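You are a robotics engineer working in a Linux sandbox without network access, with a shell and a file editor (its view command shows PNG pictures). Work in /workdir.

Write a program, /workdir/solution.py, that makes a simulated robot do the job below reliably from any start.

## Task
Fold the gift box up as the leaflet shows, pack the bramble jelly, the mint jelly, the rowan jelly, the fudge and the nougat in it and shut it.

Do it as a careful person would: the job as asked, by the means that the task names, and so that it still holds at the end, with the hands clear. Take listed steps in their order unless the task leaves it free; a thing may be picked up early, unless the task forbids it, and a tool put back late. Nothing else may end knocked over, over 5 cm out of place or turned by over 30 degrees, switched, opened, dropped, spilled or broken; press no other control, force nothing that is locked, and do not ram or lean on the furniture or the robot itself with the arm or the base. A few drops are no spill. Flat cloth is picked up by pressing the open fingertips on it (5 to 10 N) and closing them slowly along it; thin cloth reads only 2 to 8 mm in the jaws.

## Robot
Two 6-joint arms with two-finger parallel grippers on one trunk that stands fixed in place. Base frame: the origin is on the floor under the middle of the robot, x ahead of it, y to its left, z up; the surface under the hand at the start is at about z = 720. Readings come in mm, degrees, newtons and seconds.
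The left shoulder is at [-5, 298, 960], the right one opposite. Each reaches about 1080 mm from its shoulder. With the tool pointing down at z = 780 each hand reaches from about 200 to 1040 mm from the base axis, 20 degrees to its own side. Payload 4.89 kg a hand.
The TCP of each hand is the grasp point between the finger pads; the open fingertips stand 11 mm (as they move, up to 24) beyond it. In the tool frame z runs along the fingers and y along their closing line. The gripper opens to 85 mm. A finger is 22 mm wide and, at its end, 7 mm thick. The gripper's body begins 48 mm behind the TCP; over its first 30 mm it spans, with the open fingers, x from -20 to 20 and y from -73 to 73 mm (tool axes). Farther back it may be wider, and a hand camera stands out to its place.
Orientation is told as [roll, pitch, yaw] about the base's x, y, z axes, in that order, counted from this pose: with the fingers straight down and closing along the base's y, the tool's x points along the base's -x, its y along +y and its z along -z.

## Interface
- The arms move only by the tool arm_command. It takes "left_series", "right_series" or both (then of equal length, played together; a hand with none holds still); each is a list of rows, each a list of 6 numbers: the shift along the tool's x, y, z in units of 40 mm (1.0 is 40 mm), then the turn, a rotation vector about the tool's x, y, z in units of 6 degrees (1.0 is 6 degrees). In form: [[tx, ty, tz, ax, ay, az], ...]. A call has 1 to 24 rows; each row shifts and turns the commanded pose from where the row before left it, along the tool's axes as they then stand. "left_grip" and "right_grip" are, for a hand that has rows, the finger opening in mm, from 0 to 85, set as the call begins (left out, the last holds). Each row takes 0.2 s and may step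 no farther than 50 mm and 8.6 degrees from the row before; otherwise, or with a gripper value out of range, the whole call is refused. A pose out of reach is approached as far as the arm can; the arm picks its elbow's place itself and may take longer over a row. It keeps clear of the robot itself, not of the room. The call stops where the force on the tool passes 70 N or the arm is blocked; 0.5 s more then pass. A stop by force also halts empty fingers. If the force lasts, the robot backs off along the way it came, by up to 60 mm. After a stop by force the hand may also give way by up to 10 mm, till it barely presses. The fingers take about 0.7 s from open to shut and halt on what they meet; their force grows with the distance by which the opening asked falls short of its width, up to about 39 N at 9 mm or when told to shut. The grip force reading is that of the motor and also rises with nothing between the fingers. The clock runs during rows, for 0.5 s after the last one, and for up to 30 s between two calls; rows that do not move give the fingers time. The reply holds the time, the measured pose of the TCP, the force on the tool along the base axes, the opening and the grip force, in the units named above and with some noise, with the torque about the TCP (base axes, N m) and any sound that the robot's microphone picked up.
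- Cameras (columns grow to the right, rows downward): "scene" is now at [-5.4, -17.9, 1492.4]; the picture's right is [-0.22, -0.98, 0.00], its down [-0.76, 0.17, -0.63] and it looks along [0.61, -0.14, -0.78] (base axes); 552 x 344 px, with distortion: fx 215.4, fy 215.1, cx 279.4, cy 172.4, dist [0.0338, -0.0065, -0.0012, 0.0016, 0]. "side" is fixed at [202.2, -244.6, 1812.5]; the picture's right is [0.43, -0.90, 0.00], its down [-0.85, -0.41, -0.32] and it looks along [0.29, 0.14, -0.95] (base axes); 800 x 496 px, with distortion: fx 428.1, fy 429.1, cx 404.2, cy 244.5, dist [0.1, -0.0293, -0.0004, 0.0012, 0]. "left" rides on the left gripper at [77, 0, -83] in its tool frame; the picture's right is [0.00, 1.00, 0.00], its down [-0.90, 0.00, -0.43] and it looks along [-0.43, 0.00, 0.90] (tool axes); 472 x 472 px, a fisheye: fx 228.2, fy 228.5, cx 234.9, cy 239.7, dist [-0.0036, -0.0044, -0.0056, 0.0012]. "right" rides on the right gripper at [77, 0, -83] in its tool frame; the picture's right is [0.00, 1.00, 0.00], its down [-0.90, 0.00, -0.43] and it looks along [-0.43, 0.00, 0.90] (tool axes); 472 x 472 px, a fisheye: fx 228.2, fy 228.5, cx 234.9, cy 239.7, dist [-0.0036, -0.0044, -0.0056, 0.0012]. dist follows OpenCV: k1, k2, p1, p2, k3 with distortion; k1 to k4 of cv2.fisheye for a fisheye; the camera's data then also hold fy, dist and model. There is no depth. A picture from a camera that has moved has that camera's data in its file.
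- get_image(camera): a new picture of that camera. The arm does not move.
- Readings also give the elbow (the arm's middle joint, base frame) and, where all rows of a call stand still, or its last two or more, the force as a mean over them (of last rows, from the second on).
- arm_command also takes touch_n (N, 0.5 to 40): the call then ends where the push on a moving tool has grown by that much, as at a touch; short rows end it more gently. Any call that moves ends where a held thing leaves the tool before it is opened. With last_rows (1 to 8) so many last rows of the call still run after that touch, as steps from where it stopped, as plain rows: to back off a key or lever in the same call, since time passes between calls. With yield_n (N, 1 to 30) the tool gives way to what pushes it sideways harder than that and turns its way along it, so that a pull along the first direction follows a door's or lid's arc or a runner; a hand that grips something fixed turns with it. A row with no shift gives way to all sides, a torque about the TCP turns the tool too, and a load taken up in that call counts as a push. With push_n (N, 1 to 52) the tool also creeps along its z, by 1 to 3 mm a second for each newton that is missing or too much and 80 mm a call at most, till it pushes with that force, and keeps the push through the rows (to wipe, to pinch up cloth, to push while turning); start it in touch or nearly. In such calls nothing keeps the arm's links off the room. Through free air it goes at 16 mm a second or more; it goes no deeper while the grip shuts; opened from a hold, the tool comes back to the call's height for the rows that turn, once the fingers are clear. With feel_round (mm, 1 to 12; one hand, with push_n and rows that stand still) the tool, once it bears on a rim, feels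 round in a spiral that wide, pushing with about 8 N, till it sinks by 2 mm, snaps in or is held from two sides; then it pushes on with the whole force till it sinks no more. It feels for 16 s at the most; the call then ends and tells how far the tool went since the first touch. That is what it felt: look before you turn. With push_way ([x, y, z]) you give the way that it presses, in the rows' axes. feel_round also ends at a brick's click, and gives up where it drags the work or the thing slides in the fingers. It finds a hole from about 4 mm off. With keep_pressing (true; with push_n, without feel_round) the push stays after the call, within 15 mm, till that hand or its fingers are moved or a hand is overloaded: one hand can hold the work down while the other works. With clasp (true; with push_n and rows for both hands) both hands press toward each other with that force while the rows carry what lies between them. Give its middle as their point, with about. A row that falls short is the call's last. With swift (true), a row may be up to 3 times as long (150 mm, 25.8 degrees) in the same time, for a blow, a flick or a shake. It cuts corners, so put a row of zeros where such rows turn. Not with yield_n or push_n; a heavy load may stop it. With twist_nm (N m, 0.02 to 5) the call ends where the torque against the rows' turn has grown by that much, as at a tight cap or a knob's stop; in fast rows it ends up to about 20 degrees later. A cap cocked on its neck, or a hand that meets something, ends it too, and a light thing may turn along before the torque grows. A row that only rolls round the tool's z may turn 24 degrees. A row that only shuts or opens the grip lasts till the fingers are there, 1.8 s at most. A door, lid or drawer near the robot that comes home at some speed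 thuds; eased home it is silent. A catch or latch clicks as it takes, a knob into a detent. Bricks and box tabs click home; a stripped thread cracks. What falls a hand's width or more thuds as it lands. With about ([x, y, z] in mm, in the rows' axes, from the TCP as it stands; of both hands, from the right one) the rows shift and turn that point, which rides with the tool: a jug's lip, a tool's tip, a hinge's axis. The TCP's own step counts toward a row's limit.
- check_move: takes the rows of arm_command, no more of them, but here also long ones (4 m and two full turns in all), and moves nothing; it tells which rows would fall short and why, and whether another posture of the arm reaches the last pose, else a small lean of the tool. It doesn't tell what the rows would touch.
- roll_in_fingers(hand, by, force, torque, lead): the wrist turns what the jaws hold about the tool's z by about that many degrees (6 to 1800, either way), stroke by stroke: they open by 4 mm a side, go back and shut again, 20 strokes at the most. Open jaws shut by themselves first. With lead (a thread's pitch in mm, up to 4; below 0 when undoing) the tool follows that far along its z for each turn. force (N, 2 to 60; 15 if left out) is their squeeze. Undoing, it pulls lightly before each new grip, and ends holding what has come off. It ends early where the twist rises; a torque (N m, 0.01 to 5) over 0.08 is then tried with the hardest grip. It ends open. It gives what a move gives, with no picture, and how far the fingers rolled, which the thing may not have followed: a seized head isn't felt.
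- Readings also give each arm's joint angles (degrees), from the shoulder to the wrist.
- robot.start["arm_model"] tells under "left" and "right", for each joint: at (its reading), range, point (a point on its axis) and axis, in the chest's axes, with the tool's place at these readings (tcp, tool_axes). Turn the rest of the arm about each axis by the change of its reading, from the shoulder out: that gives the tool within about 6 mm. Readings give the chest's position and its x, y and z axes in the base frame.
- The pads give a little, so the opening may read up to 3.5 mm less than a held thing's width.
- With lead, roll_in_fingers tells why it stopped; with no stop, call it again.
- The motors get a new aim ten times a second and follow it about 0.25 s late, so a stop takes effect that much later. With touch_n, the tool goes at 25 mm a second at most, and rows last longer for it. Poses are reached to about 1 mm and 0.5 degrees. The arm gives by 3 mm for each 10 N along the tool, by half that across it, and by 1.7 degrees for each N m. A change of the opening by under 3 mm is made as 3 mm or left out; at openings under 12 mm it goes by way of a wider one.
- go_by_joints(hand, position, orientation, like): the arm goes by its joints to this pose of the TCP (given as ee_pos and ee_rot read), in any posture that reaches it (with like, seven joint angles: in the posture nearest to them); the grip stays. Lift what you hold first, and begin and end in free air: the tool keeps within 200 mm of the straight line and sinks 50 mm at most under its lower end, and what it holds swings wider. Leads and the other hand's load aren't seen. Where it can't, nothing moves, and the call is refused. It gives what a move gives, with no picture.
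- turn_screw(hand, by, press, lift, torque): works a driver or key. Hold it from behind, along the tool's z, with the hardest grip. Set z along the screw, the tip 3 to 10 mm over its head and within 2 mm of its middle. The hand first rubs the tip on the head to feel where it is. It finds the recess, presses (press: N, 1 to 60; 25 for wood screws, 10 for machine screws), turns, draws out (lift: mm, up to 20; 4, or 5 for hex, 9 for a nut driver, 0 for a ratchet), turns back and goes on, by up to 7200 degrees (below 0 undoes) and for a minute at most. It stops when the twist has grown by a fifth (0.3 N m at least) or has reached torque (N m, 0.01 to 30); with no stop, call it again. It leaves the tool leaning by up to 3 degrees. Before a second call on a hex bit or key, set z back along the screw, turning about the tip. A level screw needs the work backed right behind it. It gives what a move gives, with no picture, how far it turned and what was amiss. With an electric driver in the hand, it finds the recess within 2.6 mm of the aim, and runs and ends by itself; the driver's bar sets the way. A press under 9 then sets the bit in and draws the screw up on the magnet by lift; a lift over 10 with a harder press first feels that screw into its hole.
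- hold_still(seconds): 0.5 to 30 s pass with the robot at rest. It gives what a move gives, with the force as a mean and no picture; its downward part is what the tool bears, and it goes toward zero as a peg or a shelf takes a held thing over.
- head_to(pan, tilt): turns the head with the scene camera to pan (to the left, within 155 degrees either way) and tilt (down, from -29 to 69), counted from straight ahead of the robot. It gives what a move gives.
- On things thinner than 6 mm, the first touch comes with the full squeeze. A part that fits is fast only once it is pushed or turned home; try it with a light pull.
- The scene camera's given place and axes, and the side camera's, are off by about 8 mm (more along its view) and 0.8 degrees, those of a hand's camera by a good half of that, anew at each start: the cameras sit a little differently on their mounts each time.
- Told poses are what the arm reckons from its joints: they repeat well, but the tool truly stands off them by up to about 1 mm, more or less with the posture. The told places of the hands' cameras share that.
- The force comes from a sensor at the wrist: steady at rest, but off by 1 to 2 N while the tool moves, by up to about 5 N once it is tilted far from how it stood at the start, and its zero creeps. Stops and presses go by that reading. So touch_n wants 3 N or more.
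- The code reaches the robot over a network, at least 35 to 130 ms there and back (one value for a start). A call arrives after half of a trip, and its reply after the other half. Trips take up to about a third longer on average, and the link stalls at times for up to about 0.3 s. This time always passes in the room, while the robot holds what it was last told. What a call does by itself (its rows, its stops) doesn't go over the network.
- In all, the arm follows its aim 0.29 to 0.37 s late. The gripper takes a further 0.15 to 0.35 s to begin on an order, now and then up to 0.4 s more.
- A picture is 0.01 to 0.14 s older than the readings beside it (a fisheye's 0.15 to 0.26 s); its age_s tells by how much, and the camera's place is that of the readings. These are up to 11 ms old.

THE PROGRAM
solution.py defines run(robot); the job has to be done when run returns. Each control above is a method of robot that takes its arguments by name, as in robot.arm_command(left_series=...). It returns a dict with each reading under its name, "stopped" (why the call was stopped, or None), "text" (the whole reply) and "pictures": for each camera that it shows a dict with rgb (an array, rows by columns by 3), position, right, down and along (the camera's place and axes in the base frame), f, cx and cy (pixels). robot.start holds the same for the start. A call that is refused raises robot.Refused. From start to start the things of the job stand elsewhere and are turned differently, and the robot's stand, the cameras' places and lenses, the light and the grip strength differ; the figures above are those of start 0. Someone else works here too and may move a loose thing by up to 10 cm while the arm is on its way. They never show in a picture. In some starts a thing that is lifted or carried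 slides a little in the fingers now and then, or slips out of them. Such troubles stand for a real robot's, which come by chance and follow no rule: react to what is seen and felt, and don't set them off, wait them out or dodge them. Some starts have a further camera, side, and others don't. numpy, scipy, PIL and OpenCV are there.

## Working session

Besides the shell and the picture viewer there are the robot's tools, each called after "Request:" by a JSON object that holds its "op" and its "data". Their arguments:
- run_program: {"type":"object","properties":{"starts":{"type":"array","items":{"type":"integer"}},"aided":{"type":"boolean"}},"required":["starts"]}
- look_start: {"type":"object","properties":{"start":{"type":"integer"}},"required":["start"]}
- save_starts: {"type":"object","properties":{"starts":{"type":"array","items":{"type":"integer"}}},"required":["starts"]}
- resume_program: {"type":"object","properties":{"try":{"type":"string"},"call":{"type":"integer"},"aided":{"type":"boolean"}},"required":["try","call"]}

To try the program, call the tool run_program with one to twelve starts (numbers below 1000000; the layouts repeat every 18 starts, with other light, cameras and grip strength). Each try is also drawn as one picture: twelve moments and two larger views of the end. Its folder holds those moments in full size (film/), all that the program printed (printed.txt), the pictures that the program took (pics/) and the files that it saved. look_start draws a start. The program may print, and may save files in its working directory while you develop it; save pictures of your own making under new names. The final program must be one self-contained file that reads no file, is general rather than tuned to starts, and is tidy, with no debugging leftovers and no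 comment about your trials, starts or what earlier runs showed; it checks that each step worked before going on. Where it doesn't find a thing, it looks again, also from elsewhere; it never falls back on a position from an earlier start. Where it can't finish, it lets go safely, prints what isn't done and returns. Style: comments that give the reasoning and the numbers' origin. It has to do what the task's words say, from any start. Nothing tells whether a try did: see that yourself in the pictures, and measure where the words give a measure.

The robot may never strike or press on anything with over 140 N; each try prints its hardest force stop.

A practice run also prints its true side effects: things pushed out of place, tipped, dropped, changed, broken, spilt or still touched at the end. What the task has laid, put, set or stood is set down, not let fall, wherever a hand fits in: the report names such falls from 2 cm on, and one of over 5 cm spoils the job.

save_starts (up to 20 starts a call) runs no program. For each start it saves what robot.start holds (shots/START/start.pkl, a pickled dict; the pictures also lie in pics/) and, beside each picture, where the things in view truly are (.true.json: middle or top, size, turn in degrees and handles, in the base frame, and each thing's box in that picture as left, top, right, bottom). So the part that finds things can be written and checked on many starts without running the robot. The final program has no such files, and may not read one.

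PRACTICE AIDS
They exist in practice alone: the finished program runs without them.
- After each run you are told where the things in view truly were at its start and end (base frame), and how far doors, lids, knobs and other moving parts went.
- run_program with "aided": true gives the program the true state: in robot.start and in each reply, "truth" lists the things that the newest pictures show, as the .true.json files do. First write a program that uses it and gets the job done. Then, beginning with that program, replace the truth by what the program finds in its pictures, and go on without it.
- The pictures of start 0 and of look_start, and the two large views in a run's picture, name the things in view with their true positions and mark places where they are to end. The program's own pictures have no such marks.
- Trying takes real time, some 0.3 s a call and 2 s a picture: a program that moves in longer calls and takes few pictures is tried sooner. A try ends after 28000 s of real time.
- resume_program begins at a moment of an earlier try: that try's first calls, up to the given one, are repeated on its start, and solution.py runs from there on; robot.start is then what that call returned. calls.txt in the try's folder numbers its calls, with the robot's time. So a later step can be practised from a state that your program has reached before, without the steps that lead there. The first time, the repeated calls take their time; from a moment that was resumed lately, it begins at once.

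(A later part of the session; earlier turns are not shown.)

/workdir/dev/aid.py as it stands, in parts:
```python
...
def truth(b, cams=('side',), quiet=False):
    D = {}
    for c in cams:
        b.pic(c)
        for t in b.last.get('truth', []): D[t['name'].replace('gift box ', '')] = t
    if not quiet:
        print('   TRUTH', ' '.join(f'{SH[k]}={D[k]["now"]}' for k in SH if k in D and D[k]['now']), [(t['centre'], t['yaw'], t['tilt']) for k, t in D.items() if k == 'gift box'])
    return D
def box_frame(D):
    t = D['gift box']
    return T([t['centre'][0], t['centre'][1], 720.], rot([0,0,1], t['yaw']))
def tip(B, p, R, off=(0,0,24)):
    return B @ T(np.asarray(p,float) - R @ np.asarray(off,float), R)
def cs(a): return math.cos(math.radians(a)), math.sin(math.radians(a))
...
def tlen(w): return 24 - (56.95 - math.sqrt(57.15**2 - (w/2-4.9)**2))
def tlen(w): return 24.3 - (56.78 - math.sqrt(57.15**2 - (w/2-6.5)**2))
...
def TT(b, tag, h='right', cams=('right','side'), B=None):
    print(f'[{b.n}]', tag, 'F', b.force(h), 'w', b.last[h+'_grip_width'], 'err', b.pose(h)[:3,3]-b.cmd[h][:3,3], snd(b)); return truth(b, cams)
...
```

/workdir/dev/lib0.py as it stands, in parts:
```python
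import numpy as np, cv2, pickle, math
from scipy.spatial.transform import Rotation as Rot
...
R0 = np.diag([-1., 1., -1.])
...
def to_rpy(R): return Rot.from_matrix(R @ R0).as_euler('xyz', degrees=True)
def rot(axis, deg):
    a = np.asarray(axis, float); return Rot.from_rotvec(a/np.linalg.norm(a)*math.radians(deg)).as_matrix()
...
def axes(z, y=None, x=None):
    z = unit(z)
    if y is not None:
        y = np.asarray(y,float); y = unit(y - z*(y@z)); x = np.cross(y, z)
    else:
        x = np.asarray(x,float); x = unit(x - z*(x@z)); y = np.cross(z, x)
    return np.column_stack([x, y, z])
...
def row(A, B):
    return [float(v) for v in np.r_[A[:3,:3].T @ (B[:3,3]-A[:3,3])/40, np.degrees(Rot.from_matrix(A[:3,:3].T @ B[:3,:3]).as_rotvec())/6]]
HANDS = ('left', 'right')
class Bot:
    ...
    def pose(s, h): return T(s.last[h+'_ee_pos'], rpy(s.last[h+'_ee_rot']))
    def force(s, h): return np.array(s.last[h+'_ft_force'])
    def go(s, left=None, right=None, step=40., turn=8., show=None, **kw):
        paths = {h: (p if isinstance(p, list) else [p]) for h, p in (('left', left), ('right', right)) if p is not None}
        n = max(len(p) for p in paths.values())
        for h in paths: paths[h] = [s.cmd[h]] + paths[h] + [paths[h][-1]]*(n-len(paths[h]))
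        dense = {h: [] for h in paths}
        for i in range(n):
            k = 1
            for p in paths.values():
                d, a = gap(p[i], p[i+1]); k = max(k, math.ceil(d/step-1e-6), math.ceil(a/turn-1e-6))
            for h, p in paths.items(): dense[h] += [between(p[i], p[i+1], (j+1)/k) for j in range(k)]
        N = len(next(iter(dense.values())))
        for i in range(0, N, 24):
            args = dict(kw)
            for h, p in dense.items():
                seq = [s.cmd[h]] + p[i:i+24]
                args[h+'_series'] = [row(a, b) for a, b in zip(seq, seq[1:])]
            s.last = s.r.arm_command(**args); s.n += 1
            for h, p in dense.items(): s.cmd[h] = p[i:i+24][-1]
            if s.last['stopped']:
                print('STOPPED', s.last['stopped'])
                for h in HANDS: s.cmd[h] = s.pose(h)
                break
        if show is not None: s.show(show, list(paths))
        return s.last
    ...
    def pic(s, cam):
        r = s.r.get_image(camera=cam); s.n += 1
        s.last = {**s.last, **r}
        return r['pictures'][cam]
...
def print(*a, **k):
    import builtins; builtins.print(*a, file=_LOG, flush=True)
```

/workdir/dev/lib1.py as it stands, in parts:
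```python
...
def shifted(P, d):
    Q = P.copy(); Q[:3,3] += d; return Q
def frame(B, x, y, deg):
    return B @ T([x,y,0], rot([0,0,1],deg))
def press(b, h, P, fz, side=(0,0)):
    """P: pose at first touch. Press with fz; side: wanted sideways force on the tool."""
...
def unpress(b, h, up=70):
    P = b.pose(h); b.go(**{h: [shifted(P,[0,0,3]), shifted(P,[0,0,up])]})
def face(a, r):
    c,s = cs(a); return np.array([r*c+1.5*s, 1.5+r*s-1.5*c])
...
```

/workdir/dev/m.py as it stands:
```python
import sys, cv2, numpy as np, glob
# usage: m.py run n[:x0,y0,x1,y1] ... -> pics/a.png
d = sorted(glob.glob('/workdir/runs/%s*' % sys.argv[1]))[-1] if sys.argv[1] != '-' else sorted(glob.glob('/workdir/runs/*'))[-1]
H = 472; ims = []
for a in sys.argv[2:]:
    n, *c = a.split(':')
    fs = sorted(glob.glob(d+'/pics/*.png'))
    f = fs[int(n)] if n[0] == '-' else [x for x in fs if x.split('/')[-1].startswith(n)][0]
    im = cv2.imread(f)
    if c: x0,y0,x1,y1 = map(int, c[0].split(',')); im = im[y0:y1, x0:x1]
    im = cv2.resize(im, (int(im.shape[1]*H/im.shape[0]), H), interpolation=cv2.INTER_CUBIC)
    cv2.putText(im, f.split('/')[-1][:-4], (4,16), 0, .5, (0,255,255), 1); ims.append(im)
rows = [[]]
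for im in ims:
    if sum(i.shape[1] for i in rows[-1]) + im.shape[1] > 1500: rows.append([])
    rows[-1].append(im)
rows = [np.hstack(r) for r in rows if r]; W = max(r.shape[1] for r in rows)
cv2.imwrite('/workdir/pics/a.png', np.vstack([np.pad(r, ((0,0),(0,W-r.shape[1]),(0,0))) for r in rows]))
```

```bash
cd /workdir; d=$(ls -d runs/* | tail -1); echo $d; cat $d/log.txt; tail -1 $d/calls.txt; python3 dev/m.py - -4 -2 -1:300,170,560,400
```

```text
runs/021_start13
   TRUTH LS=77.5 LFE=89.0 RFE=89.0 LBE=82.5 RBE=82.0 FW=87.9 WT=7.7 IW=6.9 [([714.0, -83.0, 721.0], -2.0, 0)]
[2] 140 F [-0.2 -1.6  2.6] w 0.0 err [-0.4 -0.7  1. ] []
   TRUTH LS=76.0 LFE=117.4 RFE=115.2 LBE=82.5 RBE=82.0 FW=95.4 WT=30.6 IW=13.1 [([714.0, -83.0, 721.0], -2.0, 0)]
[5] 150 F [-0.7  2.   5.1] w 0.0 err [-0.6  0.7  2.4] []
   TRUTH LS=75.7 LFE=95.4 RFE=95.7 LBE=82.5 RBE=82.0 FW=85.5 WT=47.6 IW=13.8 [([714.0, -83.0, 721.0], -2.0, 0)]
[8] 180 F [-1.   4.3  9. ] w 0.0 err [-0.8  1.9  4.9] []
   TRUTH LS=81.2 LFE=101.4 RFE=102.2 LBE=82.5 RBE=82.0 FW=84.6 WT=52.4 IW=40.0 [([714.0, -83.0, 721.0], -2.0, 0)]
[11] 200 F [0.3 1.2 4.1] w 0.0 err [-0.6  0.3  1.7] []
   TRUTH LS=88.0 LFE=89.0 RFE=88.9 LBE=82.5 RBE=82.0 FW=82.9 WT=69.3 IW=49.9 [([714.0, -83.0, 721.0], -2.0, 0)]
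[14] 215 F [-0.7  2.7  4.2] w 0.0 err [-0.7  1.5  1.8] []
   TRUTH LS=89.1 LFE=89.2 RFE=89.2 LBE=82.5 RBE=82.0 FW=84.9 WT=70.6 IW=62.7 [([714.0, -83.0, 721.0], -2.0, 0)]
STOPPED stopped in row 11 (right hand): the held thing left the tool; the commanded pose is now the measured one
[17] free F [-0.5  0.  -0.4] w 0.0 err [0. 0. 0.] []
   TRUTH LS=80.0 LFE=82.6 RFE=81.2 LBE=82.5 RBE=82.0 FW=51.3 WT=40.8 IW=35.2 [([714.0, -83.0, 721.0], -2.0, 0)]
137 236.4 s get_image
```

```bash
cd /workdir; python3 - <<'EOF'
s=open('dev/lib0.py').read()
old=s[s.index("        N = len(next(iter(dense.values())))"):s.index("        if show is not None")]
new='''        N = len(next(iter(dense.values()))); i = 0; extra = {}
        while i < N:
            args = dict(kw); part = {h: p[i:i+24] for h, p in dense.items()}; m = len(next(iter(part.values())))
            for h, P in extra.items(): part.setdefault(h, [P]*m)
            for h, p in part.items():
                seq = [s.cmd[h]] + p
                args[h+'_series'] = [row(a, b) for a, b in zip(seq, seq[1:])]
            before = dict(s.cmd); extra = {}
            s.last = s.r.arm_command(**args); s.n += 1
            for h, p in part.items(): s.cmd[h] = p[-1]
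            st = s.last['stopped']
            if st:
                print('STOPPED', st)
                for h in HANDS: s.cmd[h] = s.pose(h)
                if 'left the tool' not in st: break
                extra = {h: before[h] for h in HANDS if h not in dense}
                i += max(0, int(re.search(r'row (\\d+)', st).group(1)) - 2) if re.search(r'row (\\d+)', st) else m-1
                continue
            i += 24
'''
s=s.replace(old,new).replace("import numpy as np, cv2, pickle, math","import numpy as np, cv2, pickle, math, re")
open('dev/lib0.py','w').write(s)
EOF
cat >> dev/lib1.py <<'EOF'
def chain(t1, tot, r=50):
    u = lambda a: np.array(cs(a)); t2 = min(.6*(tot-t1), 90)
    return 50.9*u(t1) + 7*u(t1+t2) + face(tot, r)
def jaws(H, A, Q, cam=-1):
    """outer pad tip at A, inner pad tip at Q (x,z in H)"""
    d = np.array([Q[0]-A[0],0,Q[1]-A[1]]); w = np.linalg.norm(d); y = d/w
    z = np.array([-y[2],0,y[0]]); z = z if z[2] < 0 else -z
    y = y*(-cam)
    return tip(H, [(A[0]+Q[0])/2,0,(A[1]+Q[1])/2], np.column_stack([np.cross(y,z),y,z]), (0,0,tlen(w))), w
EOF
cat > dev/e9.py <<'EOF'
def run(robot):
    b = Bot(robot)
    B = box_frame(truth(b,('right',)))
    unpress(b,'left',20)
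    RL = rot([1,0,0], -25) @ R0
    press(b,'left',tip(B,[0,55,3+1.5],RL),20)
    g = lambda *p, **k: b.go(right=list(p), **k)
    H = frame(B,0,-86.5,-90)
    d = 85*np.array([-.707,.707]); back = np.array([.707,.707])
    A = np.array([34.,30.])
    P,_ = jaws(H, A+70*back, A+70*back+d); print(to_rpy(P[:3,:3]))
    g(shifted(b.cmd['right'],[0,0,40])); g(P, right_grip=85); g(jaws(H,A,A+d)[0]); TT(b,'ready')
    A = np.array([4.,32.]); g(jaws(H,A,A+d)[0], step=5); TT(b,'up')
    for tot in (160,170,180,190,200,210,220,230,240,250,260):
        Q = chain(87,tot,40); A = np.array([3.,min(32,Q[1]-np.interp(tot,[200,240],[10,0]))]); P,w = jaws(H,A,Q)
        g(P,P, right_grip=round(w,1))
        if tot % 20 == 0: TT(b,(tot,round(w)))
    P,w = jaws(H,[1.5,14],[-8.5,14]); g(P,P,P,right_grip=0); TT(b,'shut'); print(b.last['text'])
    g(P,P,P, right_grip=30); TT(b,'open')
    g(shifted(b.cmd['right'],[0,0,120])); unpress(b,'left',120); TT(b,'up',cams=('left','right','side'))
EOF
cat dev/lib0.py dev/aid.py dev/lib1.py dev/e9.py > solution.py
```

```text
(no output)
```

Request:
{"op": "resume_program", "data": {"try": "021_start13", "call": 137, "aided": true}}

```text
start 13: the program ran to its end; ended at 281 s after 50 calls; force stops 0; side effects: none; picture: runs/022_start13/film.png
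truly, at the start (base frame, mm): gift box middle [712.0, -84.0, 721.0], turned -2.0 degrees; bramble jelly middle [566.0, -392.0, 741.0], turned 47.0 degrees; gift box inside top [712.0, -83.0, 723.0], turned -2.0 degrees; mint jelly middle [852.0, -454.0, 741.0], turned -39.0 degrees; rowan jelly middle [759.0, -348.0, 741.0], turned 115.0 degrees; fudge middle [606.0, 310.0, 732.0], turned -125.0 degrees; nougat middle [900.0, 342.0, 732.0], turned 74.0 degrees; gift box left lid wing middle [608.0, 142.0, 721.0], turned to 0.0 degrees (shut 90.0, open 0.0); gift box left back ear middle [594.0, 31.0, 721.0], turned to 0.0 degrees (shut 90.0, open 0.0); gift box lid middle [720.0, 135.0, 721.0], turned to 0.0 degrees (shut 90.0, open 0.0); gift box back wall middle [716.0, 28.0, 721.0], turned to -0.0 degrees (shut 90.0, open 0.0); gift box left side middle [590.0, -80.0, 721.0], turned to 0.0 degrees (shut 90.0, open 0.0); gift box left front ear middle [586.0, -193.0, 721.0], turned to -0.0 degrees (shut 90.0, open 0.0); gift box inner wall middle [706.0, -254.0, 721.0], turned to -0.0 degrees (shut 90.0, open 0.0); gift box lid flap middle [723.0, 237.0, 721.0], turned to 0.0 degrees (shut 90.0, open 0.0); gift box wall top middle [707.0, -226.0, 721.0], turned to -0.0 degrees (shut 90.0, open 0.0)
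truly, at the end (base frame, mm): gift box middle [714.0, -84.0, 722.0], turned -2.0 degrees; bramble jelly middle [566.0, -392.0, 741.0], turned 47.0 degrees; gift box inside top [714.0, -82.0, 723.0], turned -2.0 degrees; mint jelly middle [852.0, -454.0, 741.0], turned -39.0 degrees; rowan jelly middle [694.0, -328.0, 741.0], turned 108.0 degrees; fudge middle [606.0, 310.0, 732.0], turned -125.0 degrees; nougat middle [900.0, 342.0, 732.0], turned 74.0 degrees; gift box inner wall middle [711.0, -179.0, 779.0], turned to 62.4 degrees (shut 90.0, open 0.0); gift box wall top middle [710.0, -202.0, 765.0], turned to 41.0 degrees (shut 90.0, open 0.0); gift box left back ear middle [644.0, 6.0, 752.0], turned to 82.4 degrees (shut 90.0, open 0.0); gift box right back ear middle [791.0, 1.0, 752.0], turned to 81.9 degrees (shut 90.0, open 0.0); gift box front wall middle [711.0, -186.0, 742.0], turned to 51.4 degrees (shut 90.0, open 0.0); gift box left front ear middle [639.0, -168.0, 752.0], turned to 82.6 degrees (shut 90.0, open 0.0); gift box right front ear middle [784.0, -174.0, 752.0], turned to 81.2 degrees (shut 90.0, open 0.0); gift box back wall middle [718.0, 28.0, 722.0], turned to 0.0 degrees (shut 90.0, open 0.0); gift box left side middle [613.0, -80.0, 747.0], turned to 80.0 degrees (shut 90.0, open 0.0)
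truly, parts that move: gift box left lid wing turns from 90 (shut) to 0 (open) degrees: 0 at the start, 0 to 0 on the way, 0 at the end; gift box left back ear turns from 90 (shut) to 0 (open) degrees: 0 at the start, 0 to 82.5 on the way, 82.4 at the end; gift box lid turns from 90 (shut) to 0 (open) degrees: 0 at the start, 0 to 0 on the way, 0 at the end; gift box back wall turns from 90 (shut) to 0 (open) degrees: -0 at the start, -0 to -0 on the way, 0 at the end; gift box left side turns from 90 (shut) to 0 (open) degrees: 0 at the start, 0 to 89.2 on the way, 80 at the end; gift box left front ear turns from 90 (shut) to 0 (open) degrees: -0 at the start, -0 to 117.8 on the way, 82.6 at the end; gift box inner wall turns from 90 (shut) to 0 (open) degrees: -0 at the start, -0 to 112.8 on the way, 62.4 at the end; gift box lid flap turns from 90 (shut) to 0 (open) degrees: 0 at the start, 0 to 0 on the way, 0 at the end
```

```bash
cd /workdir; d=$(ls -d runs/* | tail -1); echo $d; cat $d/log.txt; tail -1 $d/calls.txt; python3 dev/m.py - -3 -2 -1:300,170,560,400
```

```text
runs/022_start13
   TRUTH LS=80.0 LFE=82.6 RFE=81.2 LBE=82.5 RBE=82.0 FW=51.3 WT=40.8 IW=35.2 [([714.0, -83.0, 721.0], -2.0, 0)]
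press left [-1.2  1.2 18.9]
[45.  0. -2.]
[9] ready F [ 0.1 -0.6 -0.5] w 85.1 err [-0.   0.5  0.1] []
   TRUTH LS=80.0 LFE=82.6 RFE=81.2 LBE=82.5 RBE=82.0 FW=51.2 WT=40.8 IW=35.2 [([714.0, -83.0, 721.0], -2.0, 0)]
[12] up F [ 0.2 -3.8  1.3] w 85.1 err [ 0.2 -0.6  0.5] []
   TRUTH LS=78.7 LFE=87.2 RFE=87.0 LBE=82.5 RBE=82.0 FW=80.5 WT=40.3 IW=35.2 [([714.0, -83.0, 721.0], -2.0, 0)]
[15] (160, 58) F [ 0.1 -5.7 -0.5] w 62.9 err [ 0.5 -2.  -0.7] []
   TRUTH LS=78.5 LFE=86.0 RFE=85.7 LBE=82.5 RBE=82.0 FW=76.1 WT=40.2 IW=42.3 [([714.0, -83.0, 721.0], -2.0, 0)]
[19] (180, 53) F [ 1.7 -2.5  1.1] w 58.1 err [0.2 0.1 0.5] []
   TRUTH LS=79.0 LFE=89.1 RFE=91.1 LBE=82.5 RBE=82.0 FW=80.7 WT=32.0 IW=62.8 [([714.0, -83.0, 721.0], -2.0, 0)]
[23] (200, 46) F [-0.5  2.8  9.7] w 48.8 err [0.5 2.1 4.2] []
   TRUTH LS=83.0 LFE=97.2 RFE=99.3 LBE=82.5 RBE=82.0 FW=87.7 WT=34.3 IW=70.6 [([714.0, -83.0, 721.0], -2.0, 0)]
STOPPED stopped in row 2 (right hand): the held thing left the tool; the commanded pose is now the measured one
[28] (220, 39) F [0.7 0.1 3.9] w 39.2 err [0.2 0.2 1.1] []
   TRUTH LS=85.3 LFE=89.5 RFE=89.5 LBE=82.5 RBE=82.0 FW=87.4 WT=55.7 IW=75.6 [([714.0, -83.0, 721.0], -2.0, 0)]
[32] (240, 29) F [1.1 1.2 3.6] w 29.2 err [0.  0.9 1. ] []
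   TRUTH LS=86.6 LFE=89.4 RFE=89.4 LBE=82.5 RBE=82.0 FW=88.2 WT=60.0 IW=90.6 [([714.0, -83.0, 721.0], -2.0, 0)]
STOPPED stopped in row 2 (right hand): the held thing left the tool; the commanded pose is now the measured one
[37] (260, 16) F [-1.8  3.3 -0.3] w 15.9 err [-0.2  1.1 -0. ] []
   TRUTH LS=87.9 LFE=89.6 RFE=89.6 LBE=82.5 RBE=82.0 FW=89.2 WT=66.2 IW=103.9 [([714.0, -84.0, 721.0], -2.0, 0)]
[40] shut F [-2.9  0.3 -0.5] w 9.2 err [-0.4 -0.9 -1. ] []
   TRUTH LS=88.2 LFE=89.7 RFE=89.7 LBE=82.5 RBE=82.0 FW=90.1 WT=67.2 IW=112.8 [([715.0, -84.0, 721.0], -2.0, 0)]
taken
[43] open F [0.3 1.5 1.5] w 30.3 err [-0.1 -0.3  0.2] []
   TRUTH LS=88.1 LFE=89.5 RFE=89.5 LBE=82.5 RBE=82.0 FW=88.7 WT=64.1 IW=99.1 [([715.0, -84.0, 721.0], -2.0, 0)]
[47] up F [-0.2  0.2 -0.1] w 30.0 err [-0.  -0.4 -0.6] []
   TRUTH LS=80.0 RS=79.0 LFE=82.6 RFE=81.2 LBE=82.4 RBE=81.9 FW=51.4 WT=41.0 IW=62.4 [([714.0, -84.0, 722.0], -2.0, 0)]
187 281.4 s get_image
```

View /workdir/pics/a.png

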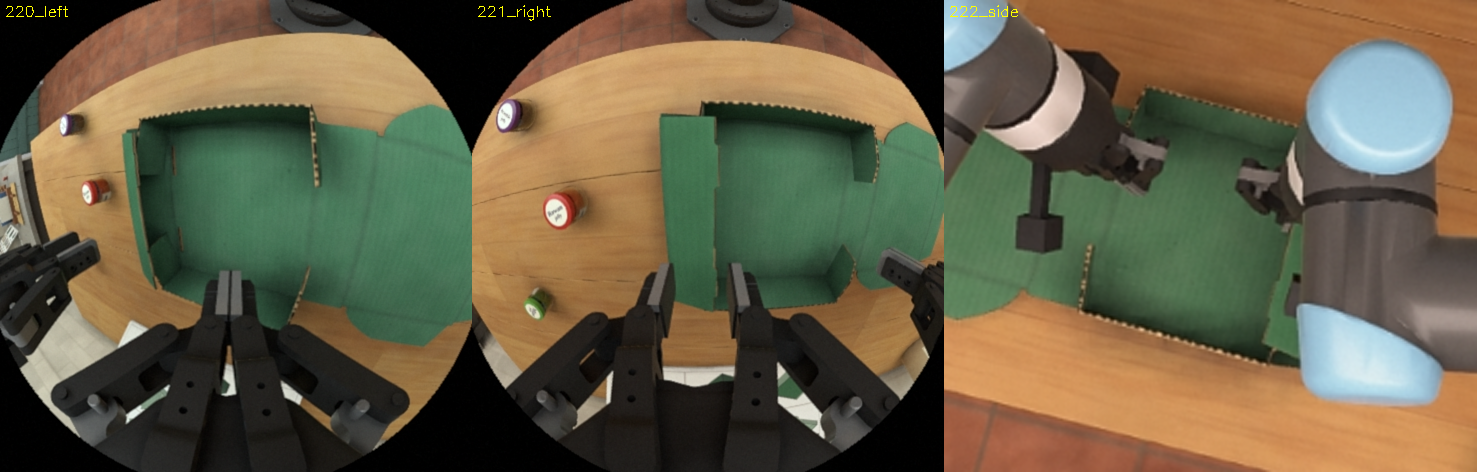

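```bash
cd /workdir; python3 - <<'EOF'
s=open('dev/e9.py').read()
s=s.replace("H = frame(B,0,-86.5,-90)","H = frame(B,-45,-86.5,-90)")
i=s.index("    P,w = jaws(H,[1.5,14]"); j=s.index("    g(P,P,P, right_grip=30)")
s=s[:i]+'''    P,w = jaws(H,[1.7,14],[-8.8,14]); g(P,P,P,right_grip=10.5); TT(b,'loose')
    unpress(b,'left',90)
    RL = rot([0,0,1],-90) @ rot([1,0,0], -25) @ R0
    Q = tip(B,[50,-83,57+2],RL)
    b.go(left=[tip(B,[50,20,110],RL), shifted(Q,[0,0,30]), shifted(Q,[0,0,5])]); f0=b.force('left')
    for dz in (-3,-7,-11,-15,-19):
        b.go(left=shifted(Q,[0,0,dz]), step=2); print({k:v for k,v in b.last.items() if k in ('sound','sounds','heard')}, b.last['text'][:200] if dz==-3 else ''); print(b.force('left')-f0); TT(b,dz,'left')
    g(P,P,P,right_grip=0); TT(b,'shut')
'''+s[j:]
open('dev/e9.py','w').write(s)
EOF
cat dev/lib0.py dev/aid.py dev/lib1.py dev/e9.py > solution.py
```

```text
(no output)
```

Request:
{"op": "resume_program", "data": {"try": "021_start13", "call": 137, "aided": true}}

```text
start 13: the program ran to its end; ended at 295 s after 69 calls; force stops 0; side effects: gift box front is still touched; gift box inner is still touched; picture: runs/023_start13/film.png
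truly, at the start (base frame, mm): gift box middle [712.0, -84.0, 721.0], turned -2.0 degrees; bramble jelly middle [566.0, -392.0, 741.0], turned 47.0 degrees; gift box inside top [712.0, -83.0, 723.0], turned -2.0 degrees; mint jelly middle [852.0, -454.0, 741.0], turned -39.0 degrees; rowan jelly middle [759.0, -348.0, 741.0], turned 115.0 degrees; fudge middle [606.0, 310.0, 732.0], turned -125.0 degrees; nougat middle [900.0, 342.0, 732.0], turned 74.0 degrees; gift box left lid wing middle [608.0, 142.0, 721.0], turned to 0.0 degrees (shut 90.0, open 0.0); gift box left back ear middle [594.0, 31.0, 721.0], turned to 0.0 degrees (shut 90.0, open 0.0); gift box lid middle [720.0, 135.0, 721.0], turned to 0.0 degrees (shut 90.0, open 0.0); gift box back wall middle [716.0, 28.0, 721.0], turned to -0.0 degrees (shut 90.0, open 0.0); gift box left side middle [590.0, -80.0, 721.0], turned to 0.0 degrees (shut 90.0, open 0.0); gift box left front ear middle [586.0, -193.0, 721.0], turned to -0.0 degrees (shut 90.0, open 0.0); gift box inner wall middle [706.0, -254.0, 721.0], turned to -0.0 degrees (shut 90.0, open 0.0); gift box lid flap middle [723.0, 237.0, 721.0], turned to 0.0 degrees (shut 90.0, open 0.0); gift box wall top middle [707.0, -226.0, 721.0], turned to -0.0 degrees (shut 90.0, open 0.0)
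truly, at the end (base frame, mm): gift box middle [709.0, -101.0, 808.0], turned -4.0 degrees; bramble jelly middle [566.0, -392.0, 741.0], turned 47.0 degrees; gift box inside top [710.0, -99.0, 809.0], turned -4.0 degrees; mint jelly middle [852.0, -454.0, 741.0], turned -39.0 degrees; rowan jelly middle [694.0, -328.0, 741.0], turned 108.0 degrees; fudge middle [606.0, 310.0, 732.0], turned -125.0 degrees; nougat middle [900.0, 342.0, 732.0], turned 74.0 degrees; gift box left front ear middle [647.0, -172.0, 867.0], turned to 89.4 degrees (shut 90.0, open 0.0); gift box wall top middle [719.0, -173.0, 879.0], turned to 49.9 degrees (shut 90.0, open 0.0); gift box inner wall middle [716.0, -160.0, 858.0], turned to 96.4 degrees (shut 90.0, open 0.0); gift box front wall middle [713.0, -180.0, 853.0], turned to 87.5 degrees (shut 90.0, open 0.0); gift box left side middle [620.0, -89.0, 852.0], turned to 87.4 degrees (shut 90.0, open 0.0); gift box left back ear middle [649.0, -6.0, 827.0], turned to 82.3 degrees (shut 90.0, open 0.0); gift box right side middle [810.0, -102.0, 811.0], turned to 87.4 degrees (shut 90.0, open 0.0); gift box back wall middle [711.0, 8.0, 781.0], turned to 1.5 degrees (shut 90.0, open 0.0); gift box right back ear middle [784.0, -15.0, 798.0], turned to 81.7 degrees (shut 90.0, open 0.0)
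truly, parts that move: gift box left lid wing turns from 90 (shut) to 0 (open) degrees: 0 at the start, 0 to 0 on the way, 0 at the end; gift box left back ear turns from 90 (shut) to 0 (open) degrees: 0 at the start, 0 to 82.5 on the way, 82.3 at the end; gift box lid turns from 90 (shut) to 0 (open) degrees: 0 at the start, 0 to 0 on the way, 0 at the end; gift box back wall turns from 90 (shut) to 0 (open) degrees: -0 at the start, -1 to 1.5 on the way, 1.5 at the end; gift box left side turns from 90 (shut) to 0 (open) degrees: 0 at the start, 0 to 89.5 on the way, 87.4 at the end; gift box left front ear turns from 90 (shut) to 0 (open) degrees: -0 at the start, -0 to 90 on the way, 89.4 at the end; gift box inner wall turns from 90 (shut) to 0 (open) degrees: -0 at the start, -0 to 121.1 on the way, 96.4 at the end; gift box lid flap turns from 90 (shut) to 0 (open) degrees: 0 at the start, 0 to 0 on the way, 0 at the end
```

```bash
cd /workdir; d=$(ls -d runs/* | tail -1); echo $d; tail -n +9 $d/log.txt; tail -1 $d/calls.txt; python3 dev/m.py - -6:300,170,560,400 -3 -2 
```

```text
runs/023_start13
   TRUTH LS=78.5 RS=76.9 LFE=84.6 LBE=82.4 RBE=81.9 FW=70.9 WT=40.8 IW=45.0 [([714.0, -82.0, 721.0], -2.0, 0)]
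[19] (180, 53) F [ 1.8 -0.3  0. ] w 59.6 err [-0.2 -0.3 -0.2] []
   TRUTH LS=78.7 RS=78.1 LFE=86.5 LBE=82.4 RBE=81.9 FW=75.9 WT=29.3 IW=67.7 [([714.0, -82.0, 721.0], -2.0, 0)]
[23] (200, 46) F [0.7 2.5 1.3] w 54.0 err [ 0.1 -0.1  0.3] []
   TRUTH LS=83.2 LFE=87.3 RFE=91.2 LBE=82.4 RBE=81.9 FW=77.2 WT=27.2 IW=82.5 [([714.0, -82.0, 721.0], -2.0, 0)]
[27] (220, 39) F [-0.6  7.8 10.4] w 51.1 err [0.  2.3 5.1] []
   TRUTH LS=86.0 LFE=88.2 RFE=90.5 LBE=82.4 RBE=81.9 FW=79.1 WT=22.3 IW=95.7 [([714.0, -82.0, 721.0], -2.0, 0)]
[31] (240, 29) F [ 0.9 11.4  4.5] w 46.2 err [0.8 3.8 2.9] []
   TRUTH LS=89.4 LFE=89.1 RFE=89.1 LBE=82.4 RBE=81.9 FW=82.9 WT=18.6 IW=112.3 [([715.0, -84.0, 721.0], -2.0, 0)]
STOPPED stopped in row 2 (right hand): the held thing left the tool; the commanded pose is now the measured one
[36] (260, 16) F [-2.  -1.8 -0.8] w 16.6 err [-0.4 -1.  -1.6] []
   TRUTH LS=88.5 LFE=89.6 RFE=89.6 LBE=82.4 RBE=81.9 FW=89.9 WT=51.4 IW=118.1 BW=1.4 [([714.0, -86.0, 724.0], -2.0, 1)]
[39] loose F [-2.  -4.7 -0.5] w 12.9 err [-0.2 -1.1 -1.4] []
   TRUTH LS=88.0 LFE=89.8 RFE=89.8 LBE=82.4 RBE=81.9 FW=90.3 WT=55.8 IW=119.1 BW=1.5 [([715.0, -86.0, 724.0], -2.0, 1)]
{} time_s: 280.1
left_ee_pos: [760.0, -53.4, 837.8]
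left_ee_rot: [-24.8, -0.3, -70.3]
left_ft_force: [0.2, 0.7, 1.7]
left_torque: [-0.04, -0.03, 0.04]
left_grip_width: 0.0
left_gripper_force: 22.8
left_j
[-0.5  0.8  0.7]
[44] -3 F [0.2 0.7 1.7] w 0.0 err [-11.2 114.6  40. ] []
   TRUTH LS=88.0 RS=87.9 LFE=89.9 RFE=89.9 RBE=81.9 FW=90.4 WT=56.8 IW=119.3 BW=1.3 [([716.0, -84.0, 724.0], -2.0, 2)]
{} 
[-0.6  0.3  0.6]
[47] -7 F [0.1 0.2 1.6] w 0.0 err [-11.2 114.7  40.5] []
   TRUTH LS=88.0 RS=87.9 LFE=89.9 RFE=89.9 RBE=81.9 FW=90.4 WT=56.8 IW=119.3 BW=1.3 [([716.0, -84.0, 724.0], -2.0, 2)]
{} 
[-0.1  0.3  0.8]
[50] -11 F [0.6 0.2 1.8] w 0.0 err [-11.1 114.6  40.7] []
   TRUTH LS=88.0 RS=87.9 LFE=89.9 RFE=89.9 RBE=81.9 FW=90.4 WT=56.8 IW=119.3 BW=1.3 [([716.0, -84.0, 724.0], -2.0, 2)]
{} 
[-0.9 -0.1  0.1]
[53] -15 F [-0.2 -0.2  1.1] w 0.0 err [-11.4 114.5  40.8] []
   TRUTH LS=88.0 RS=87.9 LFE=89.9 RFE=89.9 RBE=81.9 FW=90.4 WT=56.8 IW=119.3 BW=1.3 [([716.0, -84.0, 724.0], -2.0, 2)]
{} 
[-0.7  0.5  0.1]
[56] -19 F [0.  0.4 1.1] w 0.0 err [-11.2 114.7  41. ] []
   TRUTH LS=88.0 RS=87.9 LFE=89.9 RFE=89.9 RBE=81.9 FW=90.4 WT=56.9 IW=119.3 BW=1.3 [([716.0, -84.0, 724.0], -2.0, 2)]
[59] shut F [-0.6 -0.2 -1. ] w 9.2 err [ 0.6  0.3 -0.8] []
   TRUTH LS=88.0 RS=88.0 LFE=90.0 RFE=90.0 RBE=81.9 FW=90.5 WT=60.0 IW=119.5 BW=-1.0 [([716.0, -83.0, 726.0], -2.0, 0)]
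[62] open F [-0.6  0.3  1.3] w 30.3 err [ 0.7  0.4 -0.3] []
   TRUTH LS=87.5 RS=87.5 LFE=89.4 RFE=89.4 RBE=81.8 FW=88.2 WT=52.3 IW=100.3 [([715.0, -92.0, 722.0], -2.0, 0)]
[66] up F [-0.2  0.3 -0.5] w 30.7 err [ 0.5  0.3 -0.7] []
   TRUTH LS=87.4 RS=87.4 LFE=89.4 RFE=89.4 LBE=82.3 FW=87.5 WT=49.9 IW=96.4 BW=1.5 [([709.0, -101.0, 808.0], -4.0, 19)]
206 294.4 s get_image
```

View /workdir/pics/a.png

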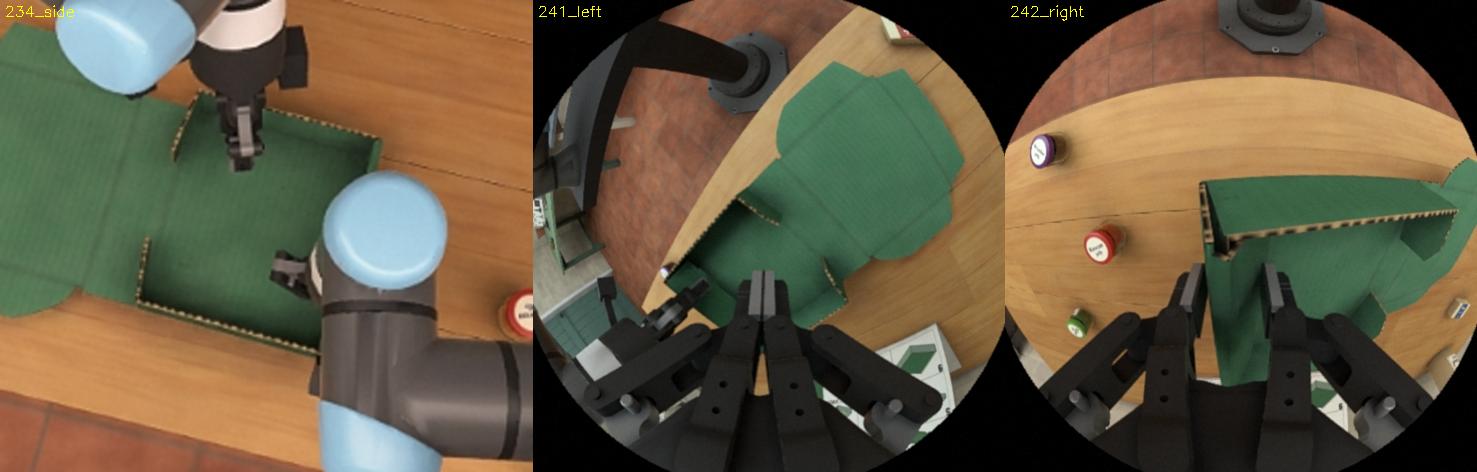

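```bash
cd /workdir; python3 - <<'EOF'
s=open('dev/lib0.py').read()
s=s.replace("s.last = s.r.arm_command(**args); s.n += 1","s.last = s.r.arm_command(**args); s.n += 1\n            odd = [l for l in s.last['text'].split('\\n') if not re.match('time_s|left_|right_|chest|head pan', l)]\n            if odd: print('   TEXT', odd)")
open('dev/lib0.py','w').write(s)
EOF
cat > dev/e8.py <<'EOF'
def run(robot):
    b = Bot(robot)
    b.cmd['right'][:3,3] -= [-1.4,-0.7,0.7]; b.cmd['left'][:3,3] -= [0,0,12]
    B = box_frame(truth(b,('right',)))
    g = lambda *p, **k: b.go(right=list(p), **k)
    H = frame(B,0,-86.5,-90)
    Rv = axes([0,0,-1], x=[1,0,0])
    def at(c, off=0, dz=0): return tip(H,[c[0],0,c[1]+dz],Rv,(off,0,24.3))
    def on(t1, tot): return at(chain(t1,tot),0,-2) if tot <= 180 else at(chain(t1,tot,39),11,-2.5)
    g(*[at(chain(93,a,45),-11) for a in (110,115,120,125)], on(94,140), right_grip=0, step=6)
    g(*[on(t,a) for t,a in zip(np.linspace(94,76,5),np.linspace(140,148,5))]); TT(b,'150')
    g(*[on(75,a) for a in np.r_[155:181:5]]); TT(b,'180')
    g(*[on(t,a) for t,a in zip(np.linspace(75,82,7),np.r_[185:216:5])]); TT(b,'215')
    b.r.hold_still(seconds=4)
    g(*[on(82,a) for a in (205,195,185)], at([-20,55]), at([-2,55]), step=5); TT(b,'top')
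    for z in (48,42,36):
        g(at([-2,z]), step=3); TT(b,z)
    b.r.hold_still(seconds=8); TT(b,'dwelt')
    g(at([-2,56]), at([5,62]), at([15,75]), at([25,100]), step=5); TT(b,'free')
    g(at([25,140]))
    def two(A, w, lean): return jaws(H, A, np.array(A)+w*np.array([-cs(lean)[0],cs(lean)[1]]))[0]
    g(two([90,75],85,55), right_grip=85); g(two([40,32],85,55), two([2,32],85,55), step=10); TT(b,'up')
    g(*[two([2,32],52,55)]*3, right_grip=52); TT(b,'52')
    for tot in (180,190,200,210,220,230,240,250,260):
        Q = chain(89,tot,np.interp(tot,[180,260],[36,41])); A = np.array([1.5,min(32,Q[1]-np.interp(tot,[200,240],[10,0]))]); P,w = jaws(H,A,Q)
        g(P,P, right_grip=round(w,1))
        if tot % 20 == 0: TT(b,(tot,round(w)))
    P,w = jaws(H,[1.5,11],[-9,11]); g(P,P,P,right_grip=10.5); TT(b,'loose')
    P,w = jaws(H,[1.5,8],[-9,8]); g(P,P,P,right_grip=0); TT(b,'shut')
    g(P,P,P, right_grip=30); TT(b,'open')
    g(P,P,P, right_grip=70)
    g(shifted(b.cmd['right'],[0,0,120])); unpress(b,'left',120); TT(b,'up',cams=('left','right','side'))
EOF
cat dev/lib0.py dev/aid.py dev/lib1.py dev/e8.py > solution.py
```

```text
(no output)
```

Request:
{"op": "resume_program", "data": {"try": "018_start13", "call": 117, "aided": true}}

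```text
start 13: the program ran to its end; ended at 293 s after 75 calls; force stops 0; side effects: none; picture: runs/024_start13/film.png
truly, at the start (base frame, mm): gift box middle [712.0, -84.0, 721.0], turned -2.0 degrees; bramble jelly middle [566.0, -392.0, 741.0], turned 47.0 degrees; gift box inside top [712.0, -83.0, 723.0], turned -2.0 degrees; mint jelly middle [852.0, -454.0, 741.0], turned -39.0 degrees; rowan jelly middle [759.0, -348.0, 741.0], turned 115.0 degrees; fudge middle [606.0, 310.0, 732.0], turned -125.0 degrees; nougat middle [900.0, 342.0, 732.0], turned 74.0 degrees; gift box left lid wing middle [608.0, 142.0, 721.0], turned to 0.0 degrees (shut 90.0, open 0.0); gift box left back ear middle [594.0, 31.0, 721.0], turned to 0.0 degrees (shut 90.0, open 0.0); gift box lid middle [720.0, 135.0, 721.0], turned to 0.0 degrees (shut 90.0, open 0.0); gift box back wall middle [716.0, 28.0, 721.0], turned to -0.0 degrees (shut 90.0, open 0.0); gift box left side middle [590.0, -80.0, 721.0], turned to 0.0 degrees (shut 90.0, open 0.0); gift box left front ear middle [586.0, -193.0, 721.0], turned to -0.0 degrees (shut 90.0, open 0.0); gift box inner wall middle [706.0, -254.0, 721.0], turned to -0.0 degrees (shut 90.0, open 0.0); gift box lid flap middle [723.0, 237.0, 721.0], turned to 0.0 degrees (shut 90.0, open 0.0); gift box wall top middle [707.0, -226.0, 721.0], turned to -0.0 degrees (shut 90.0, open 0.0)
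truly, at the end (base frame, mm): gift box middle [716.0, -84.0, 722.0], turned -2.0 degrees; bramble jelly middle [566.0, -392.0, 741.0], turned 47.0 degrees; gift box inside top [716.0, -82.0, 723.0], turned -2.0 degrees; mint jelly middle [852.0, -454.0, 741.0], turned -39.0 degrees; rowan jelly middle [694.0, -328.0, 741.0], turned 108.0 degrees; fudge middle [606.0, 310.0, 732.0], turned -125.0 degrees; nougat middle [900.0, 342.0, 732.0], turned 74.0 degrees; gift box wall top middle [713.0, -167.0, 774.0], turned to 71.6 degrees (shut 90.0, open 0.0); gift box inner wall middle [714.0, -164.0, 750.0], turned to 107.2 degrees (shut 90.0, open 0.0); gift box front wall middle [713.0, -170.0, 747.0], turned to 89.8 degrees (shut 90.0, open 0.0); gift box left back ear middle [650.0, 5.0, 748.0], turned to 82.4 degrees (shut 90.0, open 0.0); gift box right back ear middle [788.0, 1.0, 748.0], turned to 81.9 degrees (shut 90.0, open 0.0); gift box left front ear middle [646.0, -165.0, 748.0], turned to 89.6 degrees (shut 90.0, open 0.0); gift box back wall middle [720.0, 28.0, 722.0], turned to 0.0 degrees (shut 90.0, open 0.0); gift box left side middle [619.0, -80.0, 747.0], turned to 88.4 degrees (shut 90.0, open 0.0); gift box right side middle [813.0, -87.0, 747.0], turned to 88.4 degrees (shut 90.0, open 0.0)
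truly, parts that move: gift box left lid wing turns from 90 (shut) to 0 (open) degrees: 0 at the start, 0 to 0 on the way, 0 at the end; gift box left back ear turns from 90 (shut) to 0 (open) degrees: 0 at the start, 0 to 82.5 on the way, 82.4 at the end; gift box lid turns from 90 (shut) to 0 (open) degrees: 0 at the start, 0 to 0 on the way, 0 at the end; gift box back wall turns from 90 (shut) to 0 (open) degrees: -0 at the start, -0 to -0 on the way, 0 at the end; gift box left side turns from 90 (shut) to 0 (open) degrees: 0 at the start, 0 to 90.1 on the way, 88.4 at the end; gift box left front ear turns from 90 (shut) to 0 (open) degrees: -0 at the start, -0 to 117.8 on the way, 89.6 at the end; gift box inner wall turns from 90 (shut) to 0 (open) degrees: -0 at the start, -0 to 108.7 on the way, 107.2 at the end; gift box lid flap turns from 90 (shut) to 0 (open) degrees: 0 at the start, 0 to 0 on the way, 0 at the end
```

```bash
cd /workdir; d=$(ls -d runs/* | tail -1); echo $d; sed 's/LBE=[0-9.]* //; s/RBE=[0-9.]* //' $d/log.txt; tail -1 $d/calls.txt
```

```text
runs/024_start13
   TRUTH LS=77.5 LFE=89.0 RFE=89.0 FW=87.9 WT=7.7 IW=6.9 [([714.0, -83.0, 721.0], -2.0, 0)]
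   TEXT ["right joints allow a turn about the tool's z of: [250.0, -100.0]"]
   TEXT ["right joints allow a turn about the tool's z of: [250.0, -100.0]"]
[3] 150 F [-0.6  1.7  4.9] w 0.0 err [-1.1  1.4  2.3] []
   TRUTH LS=75.9 LFE=87.9 RFE=88.4 FW=79.1 WT=52.3 IW=13.8 [([714.0, -83.0, 721.0], -2.0, 0)]
   TEXT ["right joints allow a turn about the tool's z of: [250.0, -100.0]"]
[6] 180 F [-1.2  4.3 11.1] w 0.0 err [-0.9  2.3  6.2] []
   TRUTH LS=81.6 LFE=96.0 RFE=97.0 FW=80.1 WT=49.0 IW=49.7 [([714.0, -83.0, 721.0], -2.0, 0)]
   TEXT ["right joints allow a turn about the tool's z of: [250.0, -100.0]"]
[9] 215 F [-0.2  1.2  3.9] w 0.0 err [-1.1  0.7  2. ] []
   TRUTH LS=89.4 LFE=89.3 RFE=89.3 FW=85.3 WT=76.9 IW=55.1 [([714.0, -83.0, 721.0], -2.0, 0)]
   TEXT ["right joints allow a turn about the tool's z of: [250.0, -90.0]", 'stopped in row 16 (right hand): the held thing left the tool; the commanded pose is now the measured one']
STOPPED stopped in row 16 (right hand): the held thing left the tool; the commanded pose is now the measured one
   TEXT ["left joints allow a turn about the tool's z of: [190.0, -150.0]", "right joints allow a turn about the tool's z of: [250.0, -90.0]"]
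[13] top F [-1.6  1.4  5.4] w 0.0 err [-0.8  1.4  2.7] []
   TRUTH LS=84.3 LFE=86.6 RFE=86.6 FW=71.0 WT=61.0 IW=43.5 [([714.0, -83.0, 721.0], -2.0, 0)]
   TEXT ["right joints allow a turn about the tool's z of: [250.0, -90.0]"]
[16] 48 F [-4.7  2.6 15.6] w 0.0 err [-0.7  2.   7.7] []
   TRUTH LS=85.5 LFE=87.0 RFE=87.0 FW=71.3 WT=61.0 IW=47.3 [([715.0, -83.0, 721.0], -2.0, 0)]
   TEXT ["right joints allow a turn about the tool's z of: [250.0, -90.0]"]
[19] 42 F [-8.8  2.6 27.4] w 0.0 err [-0.7  2.  12.6] []
   TRUTH LS=86.5 LFE=87.3 RFE=87.3 FW=70.8 WT=65.8 IW=43.6 [([715.0, -83.0, 721.0], -2.0, 0)]
   TEXT ["right joints allow a turn about the tool's z of: [250.0, -90.0]"]
[22] 36 F [-11.3  -3.   35.9] w 0.0 err [-0.7  0.5 16.4] []
   TRUTH LS=90.0 LFE=88.3 RFE=88.3 FW=67.6 WT=80.0 IW=33.6 [([715.0, -83.0, 721.0], -2.0, 0)]
[24] dwelt F [-11.3  -3.   35.9] w 0.0 err [-0.7  0.5 16.4] []
   TRUTH LS=90.1 LFE=88.4 RFE=88.4 FW=67.4 WT=80.1 IW=33.5 [([715.0, -83.0, 721.0], -2.0, 0)]
   TEXT ["right joints allow a turn about the tool's z of: [250.0, -90.0]", 'stopped in row 10 (right hand): the held thing left the tool; the commanded pose is now the measured one']
STOPPED stopped in row 10 (right hand): the held thing left the tool; the commanded pose is now the measured one
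   TEXT ["left joints allow a turn about the tool's z of: [190.0, -150.0]", "right joints allow a turn about the tool's z of: [250.0, -90.0]"]
[28] free F [-0.4 -0.2 -0.6] w 0.0 err [-0.3  0.1 -0.1] []
   TRUTH LS=80.0 RS=79.0 LFE=82.6 FW=50.8 WT=46.5 IW=30.1 [([715.0, -84.0, 721.0], -2.0, 0)]
   TEXT ["right joints allow a turn about the tool's z of: [250.0, -90.0]"]
   TEXT ["right joints allow a turn about the tool's z of: [190.0, -150.0]"]
   TEXT ["right joints allow a turn about the tool's z of: [180.0, -160.0]"]
[33] up F [-0.3 -5.   2.1] w 85.1 err [ 1.1 -0.5  0.8] []
   TRUTH LS=78.7 LFE=90.6 RFE=93.1 FW=84.4 WT=43.3 IW=29.4 [([716.0, -84.0, 721.0], -2.0, 0)]
   TEXT ["right joints allow a turn about the tool's z of: [180.0, -160.0]"]
[36] 52 F [-1.8 -2.9 -0.8] w 52.9 err [ 0.3  0.4 -0.7] []
   TRUTH LS=78.3 LFE=92.4 RFE=94.6 FW=85.9 WT=41.1 IW=28.7 [([716.0, -84.0, 721.0], -2.0, 0)]
   TEXT ["right joints allow a turn about the tool's z of: [170.0, -170.0]"]
[39] (180, 50) F [-0.6 -3.   5.3] w 50.7 err [ 0.7 -0.3  2.3] []
   TRUTH LS=80.4 LFE=101.9 RFE=104.8 FW=92.2 WT=40.7 IW=41.6 [([716.0, -84.0, 721.0], -2.0, 0)]
   TEXT ["right joints allow a turn about the tool's z of: [170.0, -180.0]"]
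   TEXT ["right joints allow a turn about the tool's z of: [160.0, -180.0]"]
[43] (200, 44) F [-2.9  0.4 14.9] w 47.7 err [1.  2.1 7.8] []
   TRUTH LS=82.4 LFE=101.3 RFE=104.4 FW=91.6 WT=41.0 IW=55.1 [([716.0, -84.0, 721.0], -2.0, 0)]
   TEXT ["right joints allow a turn about the tool's z of: [160.0, -180.0]"]
   TEXT ["right joints allow a turn about the tool's z of: [160.0, -180.0]", 'stopped in row 2 (right hand): the held thing left the tool; the commanded pose is now the measured one']
STOPPED stopped in row 2 (right hand): the held thing left the tool; the commanded pose is now the measured one
   TEXT ["left joints allow a turn about the tool's z of: [190.0, -150.0]", "right joints allow a turn about the tool's z of: [160.0, -180.0]"]
[48] (220, 38) F [ 1.6 -0.9  2.3] w 38.1 err [ 0.6 -0.2  1.5] []
   TRUTH LS=86.5 LFE=92.3 RFE=92.3 FW=89.4 WT=65.0 IW=63.6 [([716.0, -84.0, 721.0], -2.0, 0)]
   TEXT ["right joints allow a turn about the tool's z of: [160.0, -180.0]"]
   TEXT ["right joints allow a turn about the tool's z of: [160.0, -180.0]"]
[52] (240, 29) F [ 0.8 -1.3  3.7] w 30.0 err [ 0.3 -0.   2.1] []
   TRUTH LS=87.8 LFE=91.2 RFE=91.2 FW=89.3 WT=73.8 IW=73.5 [([716.0, -84.0, 721.0], -2.0, 0)]
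   TEXT ["right joints allow a turn about the tool's z of: [160.0, -180.0]"]
   TEXT ["right joints allow a turn about the tool's z of: [160.0, -180.0]"]
[56] (260, 16) F [0.3 0.  6.7] w 18.5 err [-0.1  0.7  3.6] []
   TRUTH LS=88.5 LFE=90.2 RFE=90.2 FW=89.2 WT=80.8 IW=85.5 [([716.0, -84.0, 721.0], -2.0, 0)]
   TEXT ["right joints allow a turn about the tool's z of: [160.0, -180.0]"]
[59] loose F [-2.   4.4  9.3] w 16.3 err [-0.1  2.2  5.2] []
   TRUTH LS=88.4 LFE=89.5 RFE=89.5 FW=88.9 WT=76.6 IW=92.8 [([716.0, -84.0, 721.0], -2.0, 0)]
   TEXT ["right joints allow a turn about the tool's z of: [160.0, -180.0]"]
[62] shut F [-4.1 -2.1 15.4] w 9.2 err [-0.1 -0.7  7.8] []
   TRUTH LS=88.4 LFE=89.7 RFE=89.7 FW=90.1 WT=71.5 IW=108.7 [([716.0, -84.0, 721.0], -2.0, 0)]
   TEXT ["right joints allow a turn about the tool's z of: [160.0, -180.0]"]
[65] open F [-0.5  0.5 -0.5] w 30.3 err [ 0.1 -0.6  7.8] []
   TRUTH LS=88.4 LFE=89.6 RFE=89.6 FW=89.8 WT=71.6 IW=107.2 [([716.0, -84.0, 721.0], -2.0, 0)]
   TEXT ["right joints allow a turn about the tool's z of: [160.0, -180.0]"]
   TEXT ["right joints allow a turn about the tool's z of: [160.0, -180.0]"]
   TEXT ["left joints allow a turn about the tool's z of: [190.0, -150.0]"]
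[70] up F [-0.6  0.1 -0.1] w 70.3 err [-0.1  0.2  0.1] []
   TRUTH LS=88.4 LFE=89.6 RFE=89.6 FW=89.8 WT=71.6 IW=107.2 [([716.0, -84.0, 722.0], -2.0, 0)]
192 292.9 s get_image
```

```bash
cd /workdir; sed -i "s/re.match('time_s|left_|right_|chest|head pan', l)/re.match('time_s|left_|right_|chest|head pan|(left|right) joints allow|stopped in', l)/" dev/lib0.py
cat > dev/e10.py <<'EOF'
def run(robot):
    b = Bot(robot)
    B = box_frame(truth(b,('right',)))
    Rv = rot([0,0,1],90) @ R0
    P = tip(B,[0,-83,56.5],Rv)
    b.go(right=shifted(P,[0,0,40]), right_grip=0); b.go(right=shifted(P,[0,0,3]))
    for dz in (-3,-7,-11,-15,-19):
        b.go(right=shifted(P,[0.2*dz,0,dz]), step=2); TT(b,dz)
    unpress(b,'right',100); TT(b,'up')
    b.go(left=tip(B,[0,30,90],rot([0,0,1],90) @ R0)); b.pic('left')
    for name, RR, RL, xr, xl in (('P', rot([0,1,0],-15)@R0, rot([0,0,1],-90) @ rot([1,0,0], -25) @ R0, -45, 50),):
        b.go(left=tip(B,[0,150,150],R0), right=tip(B,[xr,-83,90],RR))
        print(b.r.check_move(left_series=[row(b.cmd['left'], tip(B,[xl,-83,130],RL))])['text'])
EOF
cat dev/lib0.py dev/aid.py dev/lib1.py dev/e10.py > solution.py
```

```text
(no output)
```

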